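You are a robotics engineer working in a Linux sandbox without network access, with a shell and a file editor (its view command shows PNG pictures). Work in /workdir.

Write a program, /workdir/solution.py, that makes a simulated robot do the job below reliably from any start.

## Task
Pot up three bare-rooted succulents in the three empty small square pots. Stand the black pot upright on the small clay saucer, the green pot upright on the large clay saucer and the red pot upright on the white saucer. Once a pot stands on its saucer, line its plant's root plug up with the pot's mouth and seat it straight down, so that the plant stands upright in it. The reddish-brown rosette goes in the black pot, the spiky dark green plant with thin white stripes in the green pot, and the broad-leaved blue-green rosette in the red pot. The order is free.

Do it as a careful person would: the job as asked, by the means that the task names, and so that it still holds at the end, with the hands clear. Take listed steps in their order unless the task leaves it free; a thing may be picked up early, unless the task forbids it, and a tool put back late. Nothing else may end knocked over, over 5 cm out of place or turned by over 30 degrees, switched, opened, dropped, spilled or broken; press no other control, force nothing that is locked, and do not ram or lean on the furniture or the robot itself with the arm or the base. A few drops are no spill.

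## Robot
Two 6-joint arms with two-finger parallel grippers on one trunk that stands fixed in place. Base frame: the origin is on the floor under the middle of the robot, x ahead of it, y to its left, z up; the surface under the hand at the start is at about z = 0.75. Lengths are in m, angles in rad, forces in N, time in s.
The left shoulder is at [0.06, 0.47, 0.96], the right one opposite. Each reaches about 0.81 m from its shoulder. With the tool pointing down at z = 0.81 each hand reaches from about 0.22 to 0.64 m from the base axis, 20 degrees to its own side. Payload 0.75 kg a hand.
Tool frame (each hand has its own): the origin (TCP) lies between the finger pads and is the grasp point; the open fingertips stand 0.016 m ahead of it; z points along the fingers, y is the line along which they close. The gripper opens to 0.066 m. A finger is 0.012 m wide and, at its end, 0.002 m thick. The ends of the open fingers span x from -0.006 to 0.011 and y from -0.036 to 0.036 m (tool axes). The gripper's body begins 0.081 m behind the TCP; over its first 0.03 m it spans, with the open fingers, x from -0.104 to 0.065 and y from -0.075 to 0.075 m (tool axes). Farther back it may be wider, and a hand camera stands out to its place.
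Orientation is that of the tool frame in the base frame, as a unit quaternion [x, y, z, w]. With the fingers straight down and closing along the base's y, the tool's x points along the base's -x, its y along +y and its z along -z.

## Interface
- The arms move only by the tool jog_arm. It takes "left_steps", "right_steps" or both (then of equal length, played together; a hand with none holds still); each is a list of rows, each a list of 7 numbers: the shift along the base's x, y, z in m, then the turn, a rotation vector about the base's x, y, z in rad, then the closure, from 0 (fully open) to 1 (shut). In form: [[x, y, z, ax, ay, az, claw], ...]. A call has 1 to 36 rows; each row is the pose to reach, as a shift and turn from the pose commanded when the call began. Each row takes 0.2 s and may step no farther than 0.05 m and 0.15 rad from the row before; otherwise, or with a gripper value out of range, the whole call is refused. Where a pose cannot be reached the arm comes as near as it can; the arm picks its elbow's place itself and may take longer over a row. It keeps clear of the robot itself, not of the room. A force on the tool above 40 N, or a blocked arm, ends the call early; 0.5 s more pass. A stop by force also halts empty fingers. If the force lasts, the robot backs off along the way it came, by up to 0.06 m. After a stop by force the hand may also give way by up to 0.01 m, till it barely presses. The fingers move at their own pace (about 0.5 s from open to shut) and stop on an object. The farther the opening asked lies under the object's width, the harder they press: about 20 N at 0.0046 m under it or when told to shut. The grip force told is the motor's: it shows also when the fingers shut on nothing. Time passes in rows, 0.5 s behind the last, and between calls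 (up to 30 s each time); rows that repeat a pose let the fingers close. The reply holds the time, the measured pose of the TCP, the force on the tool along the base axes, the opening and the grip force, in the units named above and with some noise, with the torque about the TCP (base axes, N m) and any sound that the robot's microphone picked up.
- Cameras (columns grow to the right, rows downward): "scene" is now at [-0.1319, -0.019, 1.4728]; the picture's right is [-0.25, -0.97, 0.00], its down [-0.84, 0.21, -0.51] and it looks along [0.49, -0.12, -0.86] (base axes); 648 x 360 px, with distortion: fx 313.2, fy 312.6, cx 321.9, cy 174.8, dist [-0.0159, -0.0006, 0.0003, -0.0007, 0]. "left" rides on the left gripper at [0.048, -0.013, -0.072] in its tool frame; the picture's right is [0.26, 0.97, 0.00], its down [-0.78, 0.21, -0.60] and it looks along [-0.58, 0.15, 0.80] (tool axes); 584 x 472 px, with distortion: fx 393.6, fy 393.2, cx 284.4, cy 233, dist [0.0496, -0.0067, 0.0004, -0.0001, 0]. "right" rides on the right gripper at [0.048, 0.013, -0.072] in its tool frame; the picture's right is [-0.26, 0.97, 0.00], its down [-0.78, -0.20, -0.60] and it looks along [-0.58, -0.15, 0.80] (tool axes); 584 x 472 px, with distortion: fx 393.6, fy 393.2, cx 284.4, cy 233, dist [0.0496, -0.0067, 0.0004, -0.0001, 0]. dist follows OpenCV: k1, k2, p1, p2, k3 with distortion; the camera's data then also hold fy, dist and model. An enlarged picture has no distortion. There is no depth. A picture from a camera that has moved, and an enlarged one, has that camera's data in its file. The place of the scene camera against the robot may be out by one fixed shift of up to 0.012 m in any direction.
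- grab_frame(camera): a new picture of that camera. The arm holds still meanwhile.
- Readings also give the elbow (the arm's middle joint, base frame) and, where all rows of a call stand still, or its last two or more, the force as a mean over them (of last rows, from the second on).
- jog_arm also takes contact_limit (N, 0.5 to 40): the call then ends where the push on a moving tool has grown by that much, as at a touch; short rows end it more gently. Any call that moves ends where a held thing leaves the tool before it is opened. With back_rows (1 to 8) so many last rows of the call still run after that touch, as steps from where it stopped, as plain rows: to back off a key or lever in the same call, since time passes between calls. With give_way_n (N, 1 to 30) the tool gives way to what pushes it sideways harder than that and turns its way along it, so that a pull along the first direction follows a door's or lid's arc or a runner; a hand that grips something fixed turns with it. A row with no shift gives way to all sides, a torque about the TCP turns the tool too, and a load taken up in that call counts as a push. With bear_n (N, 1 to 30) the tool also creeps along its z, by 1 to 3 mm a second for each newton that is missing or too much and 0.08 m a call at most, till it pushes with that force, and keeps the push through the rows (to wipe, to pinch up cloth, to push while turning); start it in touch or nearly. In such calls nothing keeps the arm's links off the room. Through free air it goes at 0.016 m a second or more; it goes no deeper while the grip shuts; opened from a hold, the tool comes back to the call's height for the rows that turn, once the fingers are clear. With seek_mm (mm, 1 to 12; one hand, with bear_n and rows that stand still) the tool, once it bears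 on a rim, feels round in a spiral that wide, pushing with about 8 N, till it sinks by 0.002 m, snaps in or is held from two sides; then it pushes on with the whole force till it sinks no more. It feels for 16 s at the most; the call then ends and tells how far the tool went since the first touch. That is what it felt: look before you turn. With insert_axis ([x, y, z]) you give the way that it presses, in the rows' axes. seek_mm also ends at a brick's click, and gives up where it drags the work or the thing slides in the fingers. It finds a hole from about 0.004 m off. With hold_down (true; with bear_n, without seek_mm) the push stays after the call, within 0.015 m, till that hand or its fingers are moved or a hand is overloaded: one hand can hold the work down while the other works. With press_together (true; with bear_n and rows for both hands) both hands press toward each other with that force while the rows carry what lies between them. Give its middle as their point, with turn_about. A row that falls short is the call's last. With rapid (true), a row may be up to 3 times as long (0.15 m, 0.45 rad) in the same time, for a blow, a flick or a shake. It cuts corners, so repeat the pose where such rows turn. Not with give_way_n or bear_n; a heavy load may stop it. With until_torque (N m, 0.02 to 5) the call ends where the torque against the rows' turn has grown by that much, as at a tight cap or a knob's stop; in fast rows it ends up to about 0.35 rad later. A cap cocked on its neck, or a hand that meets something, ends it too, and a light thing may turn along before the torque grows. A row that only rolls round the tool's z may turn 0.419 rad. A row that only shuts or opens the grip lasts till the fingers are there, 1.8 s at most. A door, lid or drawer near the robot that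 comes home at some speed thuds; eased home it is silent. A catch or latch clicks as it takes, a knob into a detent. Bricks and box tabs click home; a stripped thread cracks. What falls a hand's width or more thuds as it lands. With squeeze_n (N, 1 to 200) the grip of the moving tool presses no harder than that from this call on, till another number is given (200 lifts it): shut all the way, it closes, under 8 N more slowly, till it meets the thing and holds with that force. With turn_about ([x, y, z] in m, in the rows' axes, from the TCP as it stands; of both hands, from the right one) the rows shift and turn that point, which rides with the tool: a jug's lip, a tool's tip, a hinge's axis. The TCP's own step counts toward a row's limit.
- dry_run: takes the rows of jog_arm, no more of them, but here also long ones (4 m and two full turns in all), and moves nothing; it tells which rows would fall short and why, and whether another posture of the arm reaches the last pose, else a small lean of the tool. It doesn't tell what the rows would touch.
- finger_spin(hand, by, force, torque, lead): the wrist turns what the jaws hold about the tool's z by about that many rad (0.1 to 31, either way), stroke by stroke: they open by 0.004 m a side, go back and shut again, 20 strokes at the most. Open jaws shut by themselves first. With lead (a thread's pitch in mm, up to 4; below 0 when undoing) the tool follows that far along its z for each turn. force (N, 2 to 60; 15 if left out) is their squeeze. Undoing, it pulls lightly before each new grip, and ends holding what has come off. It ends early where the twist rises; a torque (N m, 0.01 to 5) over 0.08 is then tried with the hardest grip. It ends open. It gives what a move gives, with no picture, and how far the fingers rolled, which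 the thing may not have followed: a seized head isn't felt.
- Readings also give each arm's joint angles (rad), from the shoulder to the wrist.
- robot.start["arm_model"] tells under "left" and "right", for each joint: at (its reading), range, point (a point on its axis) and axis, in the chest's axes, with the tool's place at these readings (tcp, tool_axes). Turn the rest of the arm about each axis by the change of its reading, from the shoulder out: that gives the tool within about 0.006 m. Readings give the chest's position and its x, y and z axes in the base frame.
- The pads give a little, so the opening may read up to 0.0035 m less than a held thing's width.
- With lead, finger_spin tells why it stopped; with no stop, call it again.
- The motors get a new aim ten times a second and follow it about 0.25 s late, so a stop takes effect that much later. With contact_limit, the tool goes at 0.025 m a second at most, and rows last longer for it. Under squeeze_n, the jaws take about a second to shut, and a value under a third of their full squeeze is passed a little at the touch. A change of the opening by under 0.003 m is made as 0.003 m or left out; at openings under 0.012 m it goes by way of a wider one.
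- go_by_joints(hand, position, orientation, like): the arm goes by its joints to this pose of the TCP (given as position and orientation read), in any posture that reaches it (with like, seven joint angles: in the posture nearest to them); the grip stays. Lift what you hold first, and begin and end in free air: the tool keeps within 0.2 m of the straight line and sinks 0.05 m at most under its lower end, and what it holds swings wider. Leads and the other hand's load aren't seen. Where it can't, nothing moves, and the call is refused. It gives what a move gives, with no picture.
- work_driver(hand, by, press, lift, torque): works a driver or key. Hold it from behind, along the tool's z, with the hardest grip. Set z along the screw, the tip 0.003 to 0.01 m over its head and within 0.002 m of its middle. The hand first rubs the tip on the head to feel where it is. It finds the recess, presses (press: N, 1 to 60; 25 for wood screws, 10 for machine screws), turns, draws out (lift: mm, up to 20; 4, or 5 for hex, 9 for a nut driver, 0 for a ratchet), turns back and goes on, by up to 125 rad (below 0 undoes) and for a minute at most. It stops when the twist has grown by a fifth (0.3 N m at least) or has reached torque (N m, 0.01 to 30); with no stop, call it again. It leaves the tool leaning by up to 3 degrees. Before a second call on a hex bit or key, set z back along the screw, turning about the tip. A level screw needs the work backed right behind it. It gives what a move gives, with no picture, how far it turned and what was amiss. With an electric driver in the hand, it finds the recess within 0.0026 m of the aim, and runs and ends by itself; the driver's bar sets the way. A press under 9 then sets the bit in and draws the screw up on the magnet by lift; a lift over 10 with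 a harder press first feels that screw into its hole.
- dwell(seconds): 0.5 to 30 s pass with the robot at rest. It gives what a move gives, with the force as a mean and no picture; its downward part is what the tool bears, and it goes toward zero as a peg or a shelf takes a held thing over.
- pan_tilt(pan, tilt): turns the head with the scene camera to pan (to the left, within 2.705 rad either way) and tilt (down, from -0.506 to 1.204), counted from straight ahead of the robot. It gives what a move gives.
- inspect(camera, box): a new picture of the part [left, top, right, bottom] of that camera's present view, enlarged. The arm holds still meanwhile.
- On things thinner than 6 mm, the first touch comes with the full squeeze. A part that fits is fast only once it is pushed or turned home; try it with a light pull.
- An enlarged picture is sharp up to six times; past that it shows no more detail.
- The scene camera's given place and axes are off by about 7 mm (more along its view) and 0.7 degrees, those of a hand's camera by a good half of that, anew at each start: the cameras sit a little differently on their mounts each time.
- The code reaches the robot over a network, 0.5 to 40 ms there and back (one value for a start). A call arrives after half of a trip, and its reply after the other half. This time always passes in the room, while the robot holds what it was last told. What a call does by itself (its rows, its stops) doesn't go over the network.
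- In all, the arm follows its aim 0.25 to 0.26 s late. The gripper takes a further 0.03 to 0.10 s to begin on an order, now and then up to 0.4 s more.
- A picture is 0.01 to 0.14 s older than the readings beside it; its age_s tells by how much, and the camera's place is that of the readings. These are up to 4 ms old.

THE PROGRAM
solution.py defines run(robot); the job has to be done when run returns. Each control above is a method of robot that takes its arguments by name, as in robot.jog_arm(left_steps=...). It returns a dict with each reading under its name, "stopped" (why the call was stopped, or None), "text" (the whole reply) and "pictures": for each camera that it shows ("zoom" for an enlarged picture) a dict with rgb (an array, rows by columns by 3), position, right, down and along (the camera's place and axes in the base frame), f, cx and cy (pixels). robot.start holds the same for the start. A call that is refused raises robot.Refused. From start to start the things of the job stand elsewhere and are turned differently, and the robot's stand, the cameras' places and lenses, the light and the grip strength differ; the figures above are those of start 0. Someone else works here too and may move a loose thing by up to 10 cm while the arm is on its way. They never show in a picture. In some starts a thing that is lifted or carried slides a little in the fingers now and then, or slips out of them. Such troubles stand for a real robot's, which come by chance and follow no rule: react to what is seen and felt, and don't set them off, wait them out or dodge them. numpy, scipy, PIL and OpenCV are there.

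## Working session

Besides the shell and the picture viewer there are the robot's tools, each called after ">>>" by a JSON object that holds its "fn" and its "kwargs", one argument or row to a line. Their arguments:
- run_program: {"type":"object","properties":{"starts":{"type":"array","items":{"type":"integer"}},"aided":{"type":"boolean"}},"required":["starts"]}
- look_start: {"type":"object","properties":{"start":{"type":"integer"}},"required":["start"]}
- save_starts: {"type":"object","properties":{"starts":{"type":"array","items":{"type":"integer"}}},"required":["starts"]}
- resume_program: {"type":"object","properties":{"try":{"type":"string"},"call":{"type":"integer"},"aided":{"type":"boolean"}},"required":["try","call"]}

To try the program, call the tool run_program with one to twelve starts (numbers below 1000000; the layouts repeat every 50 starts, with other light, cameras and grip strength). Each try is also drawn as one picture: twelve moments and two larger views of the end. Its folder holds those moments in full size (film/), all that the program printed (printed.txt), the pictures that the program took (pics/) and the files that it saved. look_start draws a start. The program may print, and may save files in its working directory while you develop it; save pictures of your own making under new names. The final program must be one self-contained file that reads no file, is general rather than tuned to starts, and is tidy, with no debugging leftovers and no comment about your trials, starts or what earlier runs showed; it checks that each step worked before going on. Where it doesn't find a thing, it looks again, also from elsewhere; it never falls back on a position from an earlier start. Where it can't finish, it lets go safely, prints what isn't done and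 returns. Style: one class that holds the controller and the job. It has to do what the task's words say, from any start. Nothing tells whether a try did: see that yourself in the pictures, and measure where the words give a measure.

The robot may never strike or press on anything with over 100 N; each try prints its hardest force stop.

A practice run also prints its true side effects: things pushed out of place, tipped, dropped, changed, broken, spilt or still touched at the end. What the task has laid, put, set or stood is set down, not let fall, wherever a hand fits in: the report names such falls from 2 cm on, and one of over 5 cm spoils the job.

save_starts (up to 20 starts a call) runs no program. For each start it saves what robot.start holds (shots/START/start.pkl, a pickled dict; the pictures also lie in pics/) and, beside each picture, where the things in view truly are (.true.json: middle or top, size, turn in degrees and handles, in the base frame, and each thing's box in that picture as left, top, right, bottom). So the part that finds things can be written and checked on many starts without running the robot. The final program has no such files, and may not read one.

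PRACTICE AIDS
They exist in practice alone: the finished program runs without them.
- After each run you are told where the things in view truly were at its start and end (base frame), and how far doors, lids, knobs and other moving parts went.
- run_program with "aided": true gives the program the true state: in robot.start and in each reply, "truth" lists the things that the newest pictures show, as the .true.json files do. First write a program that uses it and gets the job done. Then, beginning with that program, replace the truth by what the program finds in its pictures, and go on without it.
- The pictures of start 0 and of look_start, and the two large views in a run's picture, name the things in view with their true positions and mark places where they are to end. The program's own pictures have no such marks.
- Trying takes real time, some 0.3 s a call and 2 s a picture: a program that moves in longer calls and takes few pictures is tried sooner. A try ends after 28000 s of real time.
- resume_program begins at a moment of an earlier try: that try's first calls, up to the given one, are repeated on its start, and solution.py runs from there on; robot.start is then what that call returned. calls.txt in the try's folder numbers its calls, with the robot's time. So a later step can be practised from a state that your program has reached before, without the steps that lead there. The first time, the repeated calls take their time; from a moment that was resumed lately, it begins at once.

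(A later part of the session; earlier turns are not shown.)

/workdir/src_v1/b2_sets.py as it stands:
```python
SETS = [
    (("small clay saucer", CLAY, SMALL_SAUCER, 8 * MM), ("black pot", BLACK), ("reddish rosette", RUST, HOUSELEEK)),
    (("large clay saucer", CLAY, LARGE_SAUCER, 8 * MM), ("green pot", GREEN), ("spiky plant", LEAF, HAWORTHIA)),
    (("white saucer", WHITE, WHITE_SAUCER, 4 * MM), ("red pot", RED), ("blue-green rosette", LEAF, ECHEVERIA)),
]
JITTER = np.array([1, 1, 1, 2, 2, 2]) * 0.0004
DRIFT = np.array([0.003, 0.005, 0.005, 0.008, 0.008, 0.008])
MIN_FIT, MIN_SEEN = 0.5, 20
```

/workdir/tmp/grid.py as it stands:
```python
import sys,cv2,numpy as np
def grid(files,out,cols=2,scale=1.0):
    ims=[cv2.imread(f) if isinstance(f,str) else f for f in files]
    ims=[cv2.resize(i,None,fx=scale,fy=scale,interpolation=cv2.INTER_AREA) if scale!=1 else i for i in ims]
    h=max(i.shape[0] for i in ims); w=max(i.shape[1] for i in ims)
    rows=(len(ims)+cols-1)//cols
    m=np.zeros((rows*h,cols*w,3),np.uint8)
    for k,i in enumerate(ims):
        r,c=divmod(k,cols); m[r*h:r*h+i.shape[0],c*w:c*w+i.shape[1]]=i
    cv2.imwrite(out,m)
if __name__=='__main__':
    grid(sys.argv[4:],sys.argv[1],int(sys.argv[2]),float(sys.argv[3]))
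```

```bash
cd /workdir && python3 dev/lg.py 016_start4 176 329 vm | grep -v "^[0-9]* s[0-9]*: \|FOUND" | sed 's/F [0-9]* [0-9.]* ; //; s/[wls]S [^;]*; //g' | cut -c1-200 | head -75; cd runs/016_start4; python3 ../../tmp/grid.py ../../tmp/g.png 3 0.75 v084.jpg v088.jpg v122.jpg v128.jpg v133.jpg v179.jpg
```

```text
176 r: gP 192 0.70 [-1.2 -4.3 2.0|-0|t1/0]
176 PLACED gP right cost 0.42 side 1 pitch 0.05 rel yaw 0 [0.433, 07, 0.787] yaw -133.0 tilt 0 foot 0.758
176 PICK HAW right cost 0.85 side 1 pitch 0.45 rel yaw -69 [0.268, 019, 0.803] yaw -94.0 tilt 0 foot 0.75
177 R [0. 0. 40.] err [0.7 1.5 -0.8 -0. 0.1 0. ] w 65.9
178 R [-248.3 60.1 11.5] err [2.8 0.9 9.6 -1.9 -1.7 -0.1] w 65.9
179 r: rP 22 0.23 [1.0 -5.3 -4.0|-0]; gP 152 0.81 [-0.6 -3.3 0.3|0|t1/0]; bP 22 0.41 [6.0 -6.0 0.0|-1|t1/0]; ECH 63 0.60 [-1.8 -1.2 0.1|-1]; HAW 272 0.07 [-19.5 74.2 -0.3|-24]
180 GRIP 0 65.9
181 R [-37.1 4.3 70.7] err [-0.2 4.3 -3. -0.1 -0.7 0.2] w 65.9
181 SURVEY
183 R [181.7 -439.1 54.8] err [-2.4 4. 12.3 1.8 1.4 -1.1] w 65.9
207 PICK HAW right cost 1.12 side 1 pitch 0.45 rel yaw -39 [0.29, 096, 0.803] yaw -70 tilt 0 foot 0.75
208 R [-119.7 310.4 -143.6] err [1.2 -3.7 -0.8 -0.7 -0.2 0.1] w 65.9
209 r: rP 28 1.00 [0.9 -5.5 -4.0|-0]; gP 142 0.65 [0.3 -4.3 -0.3|-1|t1/0]; ECH 79 0.50 [-1.7 -1.3 0|-1]; HAW 267 0.71 [-0.5 -2.9 -0.3|-0]
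210 R [40.1 18.3 -22.2] err [-0.4 0.8 -0.6 -0.4 -0.5 0.1] w 65.9
211 r: gP 136 0.65 [0.1 -4.4 0|-1|t1/0]; HAW 260 0.77 [-0.7 -3.0 -0.4|-0]
212 R [17.4 4.9 -36.1] err [0.3 -1.1 -2. -0.1 -0.1 0.2] w 65.9
213 R [-0.3 1.1 2. ] err [0.4 1.1 -0.5 0.2 0.1 0.1] w 65.9
214 R [-0.4 -1.1 0.5] err [-0.1 -0.8 0.1 -0. 0.1 -0.2] w 65.9
215 r: gP 71 0.48 [-0.1 -4.5 0.1|-1|t1/0]; HAW 244 0.76 [-0.6 -3.3 -0.4|-0]
216 R [17.2 6.4 -37. ] err [-0.8 -0.3 0.1 0. 0.1 -0. ] w 65.9
217 r: HAW 242 0.65 [-1.0 -3.7 -0.4|1]
218 GRIP 1.0 50.0
219 GRIP 0 65.9
220 R [-32.9 -12.2 71.9] err [1.1 1.6 0.1 0.1 0.3 -0.4] w 65.9
220 SURVEY
221 R [0. 0. 10.] err [-0.7 -0.7 -0.2 -0.1 -0.2 0.1] w 65.9
222 R [79.1 -330.4 146.1] err [0.3 4. 4.4 1. 0.2 -0.2] w 65.9
245 PICK HAW right cost 1.11 side 1 pitch 0.45 rel yaw -39 [0.29, 096, 0.803] yaw -70 tilt 0 foot 0.75
246 R [-122.3 310.7 -135.8] err [0.4 -2.5 0.5 -0.7 -0.4 0.1] w 65.9
247 r: rP 32 1.00 [0.9 -5.7 -3.9|-0]; gP 145 0.62 [0.3 -4.4 -0.3|-1|t1/0]; ECH 77 0.54 [-1.6 -1.5 0|-1]; HAW 266 0.69 [-0.3 -2.4 -0.3|-0]
248 R [40. 17.5 -24. ] err [0.1 -1.1 -1.3 -0.4 -0.5 0.3] w 65.9
249 R [-0.1 1.1 1.3] err [0.7 1.3 0.5 0.4 0.2 0.1] w 65.9
250 R [-0.7 -1.3 -0.5] err [0.7 0.3 0.3 0.3 0.2 -0.1] w 65.9
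251 r: gP 139 0.63 [0 -4.5 0.1|-1|t1/0]; HAW 257 0.79 [-0.5 -2.5 -0.4|-0]
252 R [16.4 5.2 -37.1] err [-0.9 -0.6 -1.1 -0.3 -0.3 -0.1] w 65.9
253 R [0.9 0.6 1.1] err [0.3 0.2 -0.3 0.2 0.2 -0.2] w 65.9
254 r: gP 69 0.47 [-0.1 -4.6 0.2|-1|t1/0]; HAW 247 0.76 [-0.3 -2.8 -0.4|0]
255 R [17. 5.7 -36.4] err [-0.3 -1.1 -0.4 0.2 0.2 -0.1] w 65.9
256 R [0.3 1.1 0.4] err [0.3 0.8 -0.6 0.1 0.2 0.4] w 65.9
257 r: HAW 235 0.66 [-0.7 -3.1 -0.4|0]
258 GRIP 1.0 50.0
259 GRIP 0 65.9
260 R [-32.7 -12.2 72. ] err [1.5 2. 0.5 -0.1 -0. -0.3] w 65.9
260 SURVEY
261 R [0. 0. 10.] err [-0.4 -1.6 0.4 -0.4 -0.1 -0.2] w 65.9
262 R [78.1 -331.5 145.2] err [0.3 2.3 4.7 1.1 0.1 -0.4] w 65.9
281 PICK HAW right cost 1.11 side 1 pitch 0.45 rel yaw -39 [0.29, 095, 0.803] yaw -70 tilt 0 foot 0.75
282 R [-122.7 312.9 -136.1] err [1. -3.3 0.2 -0.8 -1. -0.1] w 65.9
283 r: rP 32 1.00 [0.9 -5.8 -4.0|-0]; gP 141 0.63 [0.3 -4.4 -0.4|-0|t1/0]; ECH 79 0.52 [-1.7 -1.6 0|-1]; HAW 267 0.70 [-0.8 -3.0 -0.3|-0]
284 R [39.5 18.5 -23.6] err [-1.7 -0.1 -1.3 -0.2 0.1 -0.1] w 65.9
285 R [1.7 0.1 1.3] err [0.5 1.6 0.4 0.1 0.1 0.3] w 65.9
286 R [-0.5 -1.6 -0.4] err [0.8 -0.4 0.3 0. 0.1 0.1] w 65.9
287 r: gP 142 0.66 [-0.1 -4.5 0|-1|t1/0]; HAW 256 0.81 [-1.1 -2.9 -0.4|0]
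288 R [16.4 6.1 -37.1] err [-0.8 0.3 -0.5 0.1 0. -0. ] w 65.9
289 r: gP 68 0.48 [-0.2 -4.6 0.2|-1|t1/0]; HAW 248 0.77 [-0.8 -3.4 -0.4|0]
290 R [18. 5.5 -36.5] err [0.3 -0. -0. 0.3 -0.3 0.1] w 65.9
291 r: HAW 241 0.66 [-1.2 -3.6 -0.4|0]
292 GRIP 1.0 49.8
293 R [0. 0. 20.] err [-0.6 1.1 -0.8 -0.2 0.4 0.1] w 49.8
294 r: HAW 172 0.67 [-0.3 -4.2 -0.2|0|t1/1]
294 PLACE HAW right cost 1.11 side 1 pitch 0.45 rel yaw -38 [0.289, 093, 0.823] yaw -70 tilt 1 foot 0.769
295 R [102.5 58.9 73.3] err [-0.1 2.9 -5.1 0.3 1. 0.2] w 49.8
296 r: gP 97 0.82 [-0.2 -4.6 0.4|-1|t1/0]; bP 53 0.83 [2.7 -3.7 -0.2|-1|t1/0]; HAW 170 0.65 [-0.1 -2.6 0.2|-1|t1/1]
297 R [86.4 -84.5 1.7] err [2.9 1.6 -5.2 0.1 1. -0.4] w 49.8
298 r: gP 54 0.81 [-0.1 -4.5 0.4|-1|t1/0]; HAW 168 0.56 [-1.2 -3.8 0.3|-2|t0/2]
299 R [-47. 39.7 -5.5] err [1.7 -0.8 -6.3 -0.4 0.3 0.1] w 49.8
300 R [-1.7 0.8 6.3] err [0.4 -1. -0.3 -0.1 0.1 0. ] w 49.8
301 r: gP 17 0.59 [-0.2 -4.5 0.4|-1|t1/0]; bP 28 1.00 [2.4 -3.7 0.3|-1|t1/0]; HAW 165 0.62 [-1.1 -4.1 0.0|-2|t0/1]
303 R [-0. 0.6 -5.3] err [-1.1 0. -1.6 -0.3 0.3 -0.1] w 49.8
304 R [1.1 -0. 1.6] err [-0.1 0.7 -0.5 0.2 -0.1 0.2] w 49.8
305 R [0.1 -0.7 -32.5] err [-1.1 -0.4 -1. 0.2 -0.1 0.4] w 49.8
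306 R [1.1 0.4 -5. ] err [-1.1 -1.3 -2.4 -0.2 0.2 -0.3] w 49.8
307 GRIP 0 65.7
308 R [-22.7 -29.8 77.3] err [1.9 1.5 3.6 0.2 -0.3 0.1] w 65.7
```

View /workdir/tmp/g.png

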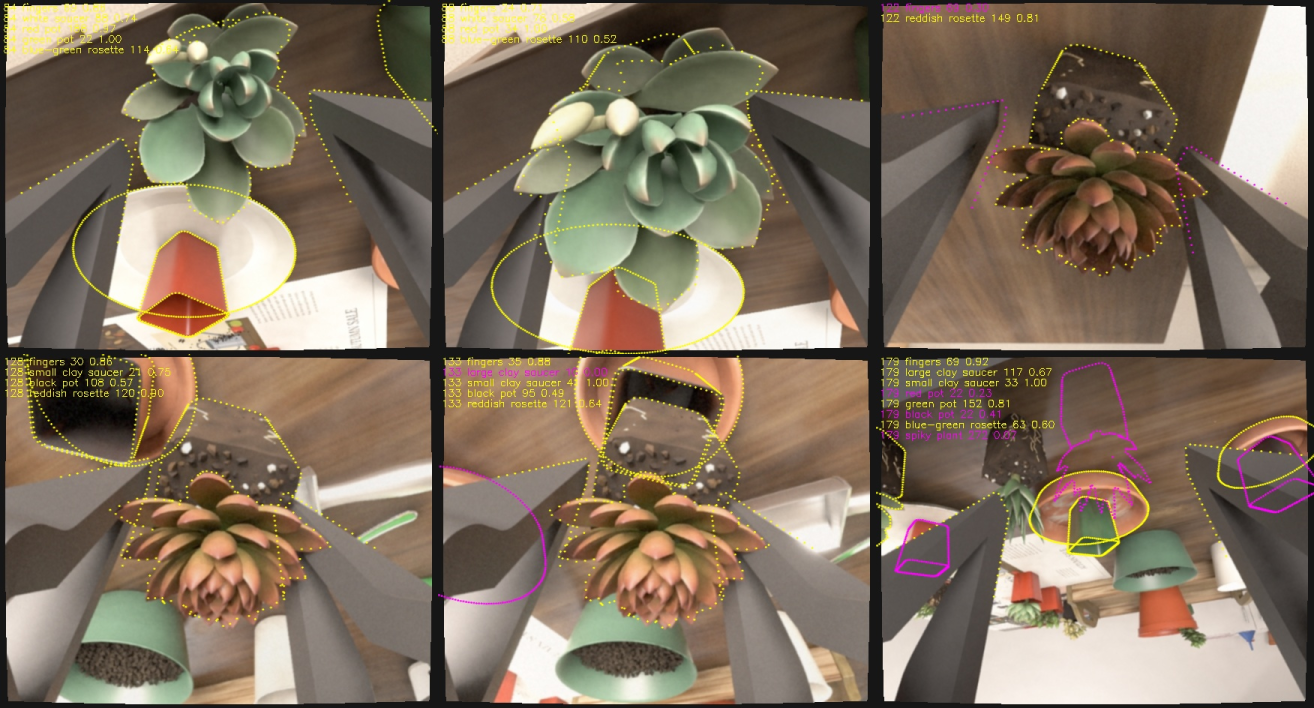

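```bash
cd /workdir; wc -l src/*.py dev/hooks.py; cat src/a_head.py
```

```text
  134 src/a_head.py
   74 src/b1_leaves.py
   30 src/b2_sets.py
   74 src/b_shapes.py
  109 src/c_vision.py
  467 src/d_class.py
   63 dev/hooks.py
  951 total
"""Pot up three succulents: each pot onto its saucer, then each plant into its pot.

Every thing is known by its shape.  Its outline is matched in the pictures, and one Kalman
filter keeps the poses of the things together with the errors of the cameras and of the arms'
readings, so that each picture corrects all that the next move depends on.

Lengths are in m and angles in rad, but the shapes are written in mm.  A pose is a 4 x 4
matrix; a twist is a shift followed by a rotation vector.
"""
from itertools import product
from types import SimpleNamespace

import cv2
import numpy as np
from scipy import ndimage
from scipy.spatial import ConvexHull
from scipy.spatial.transform import Rotation

MM = 0.001
TABLE = 0.75
UP = np.array([0.0, 0.0, 1.0])
SIDES = {"left": 1, "right": -1}
JOINTS = [0, 1, 3, 4, 5, 6]  # the entries of a joint reading that belong to real joints


# ---------------------------------------------------------------------------- geometry

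def turn(vector):
    return cv2.Rodrigues(np.asarray(vector, float))[0]


def frame(position, axes=np.eye(3)):
    pose = np.eye(4)
    pose[:3, :3], pose[:3, 3] = axes, position
    return pose


def inverse(pose):
    return frame(-pose[:3, 3] @ pose[:3, :3], pose[:3, :3].T)


def carry(pose, points):
    return points @ pose[:3, :3].T + pose[:3, 3]


def nudge(pose, twist):
    return frame(pose[:3, 3] + twist[:3], turn(twist[3:]) @ pose[:3, :3])


def shifted(pose, shift):
    return frame(pose[:3, 3] + shift, pose[:3, :3])


def between(start, end):
    """The twist that takes one pose to another."""
    rotation = Rotation.from_matrix(end[:3, :3] @ start[:3, :3].T).as_rotvec()
    return np.r_[end[:3, 3] - start[:3, 3], rotation]


def wrap(angle, period=2 * np.pi):
    return (angle + period / 2) % period - period / 2


def heading(pose):
    """How far a thing, or the line along which a tool closes, is turned about the vertical."""
    return np.arctan2(-pose[0, 1], pose[1, 1])


def lean(pose):
    return np.arccos(np.clip(pose[2, 2], -1, 1))


def pointing(yaw, pitch=0.0):
    """The axes of a tool that points down, leant forward by pitch and then turned by yaw."""
    return turn(yaw * UP) @ turn([0, np.pi - pitch, 0])


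def backed(pose, back, aside=0.0, under=0.0):
    """A tool's pose drawn back along its fingers, and shifted along its y and its x."""
    return pose @ frame([under, aside, -back])


def kinematics(links, angles):
    """The tool's pose at these joint angles, and the twist that each joint gives it."""
    pose, points, axes = np.eye(4), [], []
    for point, axis, angle in zip(links.points, links.axes, angles - links.zero):
        points.append(carry(pose, point))
        axes.append(pose[:3, :3] @ axis)
        rotation = turn(axis * angle)
        pose = pose @ frame(point - rotation @ point, rotation)
    pose = pose @ links.tool
    return pose, np.hstack([np.cross(axes, pose[:3, 3] - points), axes]).T


def joint_angles(links, goal, angles):
    """The joint angles near the given ones that bring the tool closest to a pose."""
    for _ in range(30):
        pose, jacobian = kinematics(links, angles)
        error = between(pose, goal)
        if np.abs(error).max() < 2e-5:
            break
        step = np.linalg.solve(jacobian.T @ jacobian + 2e-5 * np.eye(6), jacobian.T @ error)
        angles = angles + step / max(1, np.abs(step).max() / 0.35)
    return angles


def bearing(links, pose):
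    """The direction from an arm's shoulder to a pose."""
    x, y = pose[:2, 3] - links.points[0, :2]
    return np.arctan2(y, x)


def line(links, start, goal, step):
    """The tool's poses along a straight line, eased at both ends.  The tool turns the way
    round that keeps the wrist off its stop."""
    yaws = [bearing(links, pose) + wrap(heading(pose) - bearing(links, pose))
            for pose in (start, goal)]
    spin = np.r_[0, 0, 0, (yaws[1] - yaws[0]) * UP]
    rest = between(nudge(start, spin), goal)
    count = max(np.linalg.norm(rest[:3]) / step, (abs(spin[5]) + np.linalg.norm(rest[3:])) / 0.1)
    shares = (1 - np.cos(np.linspace(0, np.pi, int(count * np.pi / 2) + 3)[1:])) / 2
    return [nudge(nudge(start, share * spin), share * rest) for share in shares]


def strain(links, goal):
    """How awkward a pose is for an arm; it grows fast towards the end of a joint's range."""
    angles = joint_angles(links, goal, links.zero)
    if np.abs(between(kinematics(links, angles)[0], goal)).max() > MM:
        return np.inf
    _, shoulder, elbow, twist, wrist, roll = wrap(angles)
    margins = np.array([elbow - 0.75, 2.9 - elbow, shoulder + 1.7, 1.2 - shoulder, wrist - 0.2,
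                        2.1 - wrist, 1.7 - abs(twist), 3.0 - abs(roll)])
    return np.inf if margins.min() < 0 else np.exp(-margins / 0.15).sum() + 0.02 * abs(roll)
```

```bash
cd /workdir; cat src/b_shapes.py src/b2_sets.py; head -c 1800 src/b1_leaves.py
```

```text
# ------------------------------------------------------------------------------ shapes

def circle(radius, height):
    angle = np.linspace(0, 2 * np.pi, 48, endpoint=False)
    return np.c_[radius * np.cos(angle), radius * np.sin(angle), np.full(48, height)]


def square(half, corner, height):
    """A level square with rounded corners."""
    angle = np.linspace(0, np.pi / 2, 4)
    arc = np.c_[np.c_[np.cos(angle), np.sin(angle)] * corner + half - corner, np.full(4, height)]
    return np.vstack([arc @ turn(k * np.pi / 2 * UP).T for k in range(4)])


def solid(*rings):
    """One convex part through the given rings of points."""
    return np.vstack(rings)[None] * MM


def finger_parts(opening):
    """The two wedge-shaped fingers, in the tool frame."""
    wedge = np.array([[5, 0, 16], [5, 1.3, 16], [19, 0, -55], [20, 29.8, -55]]) * MM
    wedge = np.vstack([wedge, wedge * [-1, 1, 1]]) + [0, opening / 2, 0]
    return np.array([wedge, wedge * [1, -1, 1]])


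def block(xs, ys, zs):
    return np.array(list(product(xs, ys, zs))) * MM


def gap(parts, points):
    """About the least distance of some points from convex parts; negative inside of one."""
    planes = [ConvexHull(part).equations for part in parts]
    return min((points @ plane[:, :3].T + plane[:, 3]).max(axis=1).min() for plane in planes)


def grips(*table):
    """Poses of the tool in a thing's frame, each with its cost.  A row gives the side (quarter
    turns), the tool's lean, and the fingertips' mm along the face and above the foot."""
    return [(frame([0, 0, 0], turn(side * np.pi / 2 * UP))
             @ backed(frame([along * MM, 0, height * MM], pointing(0, pitch)), FINGERTIP), cost)
            for side, pitch, along, height, cost in table]


OPEN = 66 * MM
FINGERTIP = 16 * MM
PALM = np.array([block((-32, 32), (-75, 75), (-115, -81)),
                 block((-20, 20), (-63, 63), (-81, -55)),
                 block((32, 65), (-27, 27), (-95, -68)),
                 block((-104, -32), (-25, 25), (-130, -81)),
                 block((-35, 35), (-35, 35), (-230, -115))])
POT_HEIGHT = 57.5 * MM
POT_FLOOR = 3 * MM
PLUG_HEIGHT = 45.5 * MM
POT = solid(square(20.6, 6.6, 0), square(25.5, 7.1, 57.5))
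MOUTH = solid(square(24.3, 6, 57.5))
PLUG = solid(square(19, 8, 0), square(21.9, 8, 45.5))
SMALL_SAUCER = solid(circle(43.3, 0), circle(50.2, 18.4), circle(48.9, 20))
LARGE_SAUCER = solid(circle(65.2, 0), circle(75.1, 25.8), circle(74.3, 28))
WHITE_SAUCER = solid(circle(55, 0), circle(90, 18.3))

# Weights on log red, green and blue; their sum rises by about 1 from the table to the thing.
BLACK = np.array([-6.5, -3.5, 7.5])
GREEN = np.array([-4.0, 6.3, -1.8])
RED = np.array([3.0, -2.8, 0.5])
CLAY = np.array([4.0, -3.7, 1.3])
WHITE = np.array([0.3, 0.8, 0.7])
RUST = np.array([6.0, -1.0, -4.5])
LEAF = np.array([-4.5, 5.2, 0.5])
SOIL = np.array([-9.0, 4.5, 2.0])
GREY = np.array([-1.6, -4.5, 4.8])
SHADE = np.array([-1.3, -0.4, -0.2])


PITCHES = (0.05, 0.25, 0.45, 0.6)
POT_GRIPS = grips(*[(side, pitch, 3 * pitch, 40, pitch) for side in range(4) for pitch in PITCHES])
HOUSELEEK_GRIPS = grips(*[(side, pitch, 0, 37, pitch) for side in range(4) for pitch in PITCHES])
HAWORTHIA_GRIPS = grips(*[(side, pitch, 0, 38, pitch) for side in (1, 3) for pitch in PITCHES[2:]])
ECHEVERIA_GRIPS = grips(*[(2, pitch, 0, 37, pitch) for pitch in PITCHES])
# Each thing: its name, its tint, its hue, and its shape and floor or its leaves and grips.  The hue
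# is by how much log red/green, log green/blue and log brightness differ from the table's.
SETS = [
    (("white saucer", WHITE, (-0.24, -0.2, 1.1), WHITE_SAUCER, 4 * MM),
     ("red pot", RED, (0.82, 0.19, -0.1)),
     ("blue-green rosette", LEAF, (-0.34, 0.04, 0.1), ECHEVERIA, ECHEVERIA_GRIPS)),
    (("large clay saucer", CLAY, (0.18, 0.05, 0.55), LARGE_SAUCER, 8 * MM),
     ("green pot", GREEN, (-0.49, 0.12, -0.3)),
     ("spiky plant", LEAF, (-0.32, 0.04, -0.1), HAWORTHIA, HAWORTHIA_GRIPS)),
    (("small clay saucer", CLAY, (0.25, 0.11, 0.5), SMALL_SAUCER, 8 * MM),
     ("black pot", BLACK, (-0.11, -0.15, -0.8)),
     ("reddish rosette", RUST, (0.13, 0.16, -0.3), HOUSELEEK, HOUSELEEK_GRIPS)),
]
HUES = np.array([[1, -1, 0], [0, 1, -1], [1 / 3, 1 / 3, 1 / 3]]).T
CELL = 4 * MM
AREA = np.moveaxis(np.mgrid[0.2:0.63:CELL, -0.6:0.6:CELL, TABLE:1][..., 0], 0, -1)
JITTER = np.array([1, 1, 1, 2, 2, 2]) * 0.0004
DRIFT = np.array([0.003, 0.005, 0.005, 0.008, 0.008, 0.008])
MIN_FIT, SURE_FIT, MIN_SEEN = 0.45, 0.62, 20
SQUEEZE = 8


class Setback(Exception):
    """A step did not go as it should."""

def leaves(profile, table):
    """A convex part for each leaf.  A leaf has a base, a tip, half its width and thickness, its
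    roll in degrees and its sag; the profile gives its girth at three places along it."""
    parts, angle = [], np.arange(6)[:, None] * np.pi / 3
    for leaf in np.array(table.split(), float).reshape(-1, 10):
        base, tip, (width, thickness, roll, sag) = leaf[:3], leaf[3:6], leaf[6:]
        along = (tip - base) / np.linalg.norm(tip - base)
        across = turn(along * np.radians(roll)) @ np.cross(UP, along) / np.hypot(*along[:2])
        face = np.cross(along, across)
        ring = np.cos(angle) * across * width + np.sin(angle) * face * thickness
        parts.append(np.vstack([base, tip] + [
            base + (tip - base) * at - face * sag * 4 * at * (1 - at) + ring * girth
            for at, girth in profile]))
    return np.array(parts) * MM


HOUSELEEK = leaves([(0.25, 0.75), (0.55, 1), (0.8, 0.8)], """
     -2.8  -0.5  62.0  29.0 -10.9  64.2   5.9   3.4   -4   3.4
      1.0  -5.1  59.8   9.3 -27.6  67.7   6.0   3.7   -6   0.5
     -0.5  -1.9  60.8  13.7  24.9  68.0   5.9   3.7    2   2.9
      3.0   0.4  59.9  26.1   4.4  68.9   5.2   3.3    8   1.4
      0.5  -0.6  61.7  -7.1 -30.6  69.0   6.2   3.5   -7   3.0
     -0.7  -2.3  61.6 -11.6  26.8  70.2   6.3   3.1    7   3.4
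     -0.4  -0.9  61.0 -24.9 -10.9  71.0   6.3   3.5    0   1.9
      3.9  -4.3  61.6  20.8 -17.1  72.9   5.9   3.7    1   0.9
     -0.3   6.0  60.5  -1.2  23.8  73.1   5.4   2.3   -3   1.5
     -3.9  -4.6  66.0 -12.2 -20.1  73.2   6.7   2.8  -14   2.5
     -4.2   4.6  64.1 -20.7  12.6  73.9   6.8   3.2   -7   1.2
      4.6   3.2  60.8  19.3  16.2  74.9   5.0   3.0    0   1.1
      5.5  -1.8  67.6  21.5  -3.1  76.2   4.5   2.0   -8   2.0
     -4.0   1.0  61.2 -24
```

```bash
cd /workdir; cat src/c_vision.py
```

```text
# ---------------------------------------------------------------------------- pictures

def prepare(camera, picture):
    """A picture as an undistorted view of log colours; NaN marks what is not seen."""
    matrix = np.array([[picture["f"], 0, picture["cx"]],
                       [0, picture.get("fy", picture["f"]), picture["cy"]], [0, 0, 1]])
    colour = np.log(cv2.GaussianBlur(picture["rgb"].astype(np.float32), (0, 0), 0.8) + 12)
    distortion = np.asarray(picture.get("dist", np.zeros(5)), float)
    source, _ = cv2.initUndistortRectifyMap(matrix, distortion, None, matrix,
                                            colour.shape[1::-1], cv2.CV_32FC2)
    axes = np.column_stack([picture["right"], picture["down"], picture["along"]])
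    return SimpleNamespace(camera=camera, matrix=matrix, colour=sample(colour, source),
                           pose=frame(picture["position"], Rotation.from_matrix(axes).as_matrix()))


def sample(image, pixels):
    """The image's values at any array of pixel positions."""
    flat = pixels.reshape(-1, 2).astype(np.float32)
    rows = np.resize(flat, (len(flat) // 1024 + 1, 1024, 2))
    values = cv2.remap(image, rows, None, cv2.INTER_LINEAR, borderValue=(np.nan,) * 3)
    return values.reshape(-1, *image.shape[2:])[:len(flat)].reshape(
        *pixels.shape[:-1], *image.shape[2:])


def project(view, points):
    """The pixels of points given in the camera's frame."""
    return points @ view.matrix[:2].T / np.maximum(points[..., 2:], 0.01)


def paint(image, view, parts, value=1):
    """Fill the convex parts, given in the camera's frame, in an image."""
    for pixels in project(view, parts[parts[..., 2].max(axis=1) > 0.02]):
        cv2.fillConvexPoly(image, cv2.convexHull(np.int32(pixels * 16)), value, shift=4)


def outline(view, thing, pose, spacing=2.5 * MM):
    """Points of a thing, in its own frame, that lie on its outline when it stands at this pose
    in the camera's frame; with the inward step of 1 mm in pixels, and the tint of each."""
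    mask = np.zeros(view.colour.shape[:2], np.float32)
    found = []
    for tint, parts in thing.layers:
        placed = carry(pose, parts)
        paint(mask, view, placed)
        pixels = project(view, placed).astype(np.float32)
        hulls = [cv2.convexHull(part, returnPoints=False).ravel() + k * len(part)
                 for k, part in enumerate(pixels)]
        first, second = np.concatenate(hulls), np.concatenate([np.roll(h, -1) for h in hulls])
        corners, pixels = parts.reshape(-1, 3), pixels.reshape(-1, 2)
        sides = corners[second] - corners[first]
        ends = np.r_[0, np.cumsum(np.linalg.norm(sides, axis=1))]
        way = np.interp(np.arange(spacing / 2, ends[-1], spacing), ends, np.arange(len(ends)))
        side = way.astype(int)
        points = corners[first[side]] + sides[side] * (way - side)[:, None]
        along = (pixels[second] - pixels[first])[side]
        seen = carry(pose, points)
        scale = view.matrix[0, 0] * MM / np.maximum(seen[:, 2:], 0.02)
        inward = along[:, ::-1] * [-1, 1] / (np.linalg.norm(along, axis=1)[:, None] + 1e-9)
        beside = project(view, seen) - inward * np.maximum(1.2 * scale, 2)
        keep = ~(sample(mask, beside) > 0.5) & (points[:, 2] > thing.hidden_below)
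        behind = np.nan_to_num(sample(view.backdrop, beside)) * bool(thing.support or thing.held_by)
        tints = np.where(behind.any(axis=1)[:, None] & (tint is not SHADE), -behind, tint)
        found.append((points[keep], (inward * scale)[keep], tints[keep]))
    return [np.concatenate(column) for column in zip(*found)]


def contrast(colour, pixels, inward, tints, gap):
    """How much more of the tint there is inside than outside, gap mm to either side."""
    step = inward * np.maximum(gap, 1 / np.linalg.norm(inward, axis=-1, keepdims=True))
    return ((sample(colour, pixels + step) - sample(colour, pixels - step)) * tints).sum(axis=-1)


def find_edges(colour, pixels, inward, tints, reach):
    """For each outline point, the mm inward to the clearest edge within reach, and its contrast."""
    offsets = np.linspace(-reach, reach, 25)
    lines = pixels + offsets[:, None, None] * inward
    profile = np.mean([contrast(colour, lines + k * inward[:, ::-1] * [-1, 1], inward, tints, 0.6)
                       for k in (-0.7, 0, 0.7)], axis=0)
    hidden = np.isnan(profile[8:17]).any(axis=0)
    profile = np.nan_to_num(profile)
    best = np.argmax(profile * np.exp(-0.5 * (offsets[:, None] / reach) ** 2), axis=0).clip(1, 23)
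    before, peak, after = (profile[best + k, np.arange(len(best))] for k in (-1, 0, 1))
    fine = np.clip((after - before) / np.maximum(2 * (2 * peak - before - after), 1e-6), -1, 1)
    return offsets[best] + fine * reach / 12, np.where(hidden, np.nan, peak)


def search(view, thing, pose, spread):
    """Slide a thing across the view and turn it, as far as its pose is uncertain, to where its
    outline fits best.  The pose and its covariance are in the camera's frame.  Gives the best
    pose and by how much that is turned."""
    across = np.linalg.svd(pose[None, :3, 3])[2][1:]
    variances, axes = np.linalg.eigh(across @ spread[:3, :3] @ across.T)
    sigma = np.sqrt(variances + (1.5 * MM) ** 2)
    step = max(1.5 * MM, sigma.max() / 7)
    grid = np.array(list(product(*(np.arange(-n, n + 1) * step for n in 3 * sigma // step))))
    grid = grid[np.sum((grid / sigma) ** 2, axis=1) < 9]
    shifts, doubt = grid @ axes.T @ across, np.sum((grid / sigma) ** 2, axis=1)
    axis = pose[:3, 2]
    span = min(2.5 * np.sqrt(axis @ spread[3:, 3:] @ axis), thing.period / 2)
    best = (-np.inf, pose, 0.0)
    for angle in np.arange(-(span // 0.15), span // 0.15 + 1) * 0.15:
        turned = nudge(pose, np.r_[0, 0, 0, axis * angle])
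        points, inward, tints = outline(view, thing, turned, 4 * MM)
        pixels = project(view, carry(turned, points) + shifts[:, None])
        values = contrast(view.colour, pixels, inward, tints, 0.7 * step / MM).clip(-0.5, 1)
        scores = np.nansum(values, axis=1) / (np.isfinite(values).sum(axis=1) + 15) - 0.015 * doubt
        if scores.max() > best[0]:
            best = scores.max(), shifted(turned, shifts[scores.argmax()]), angle
    return best[1:]
```

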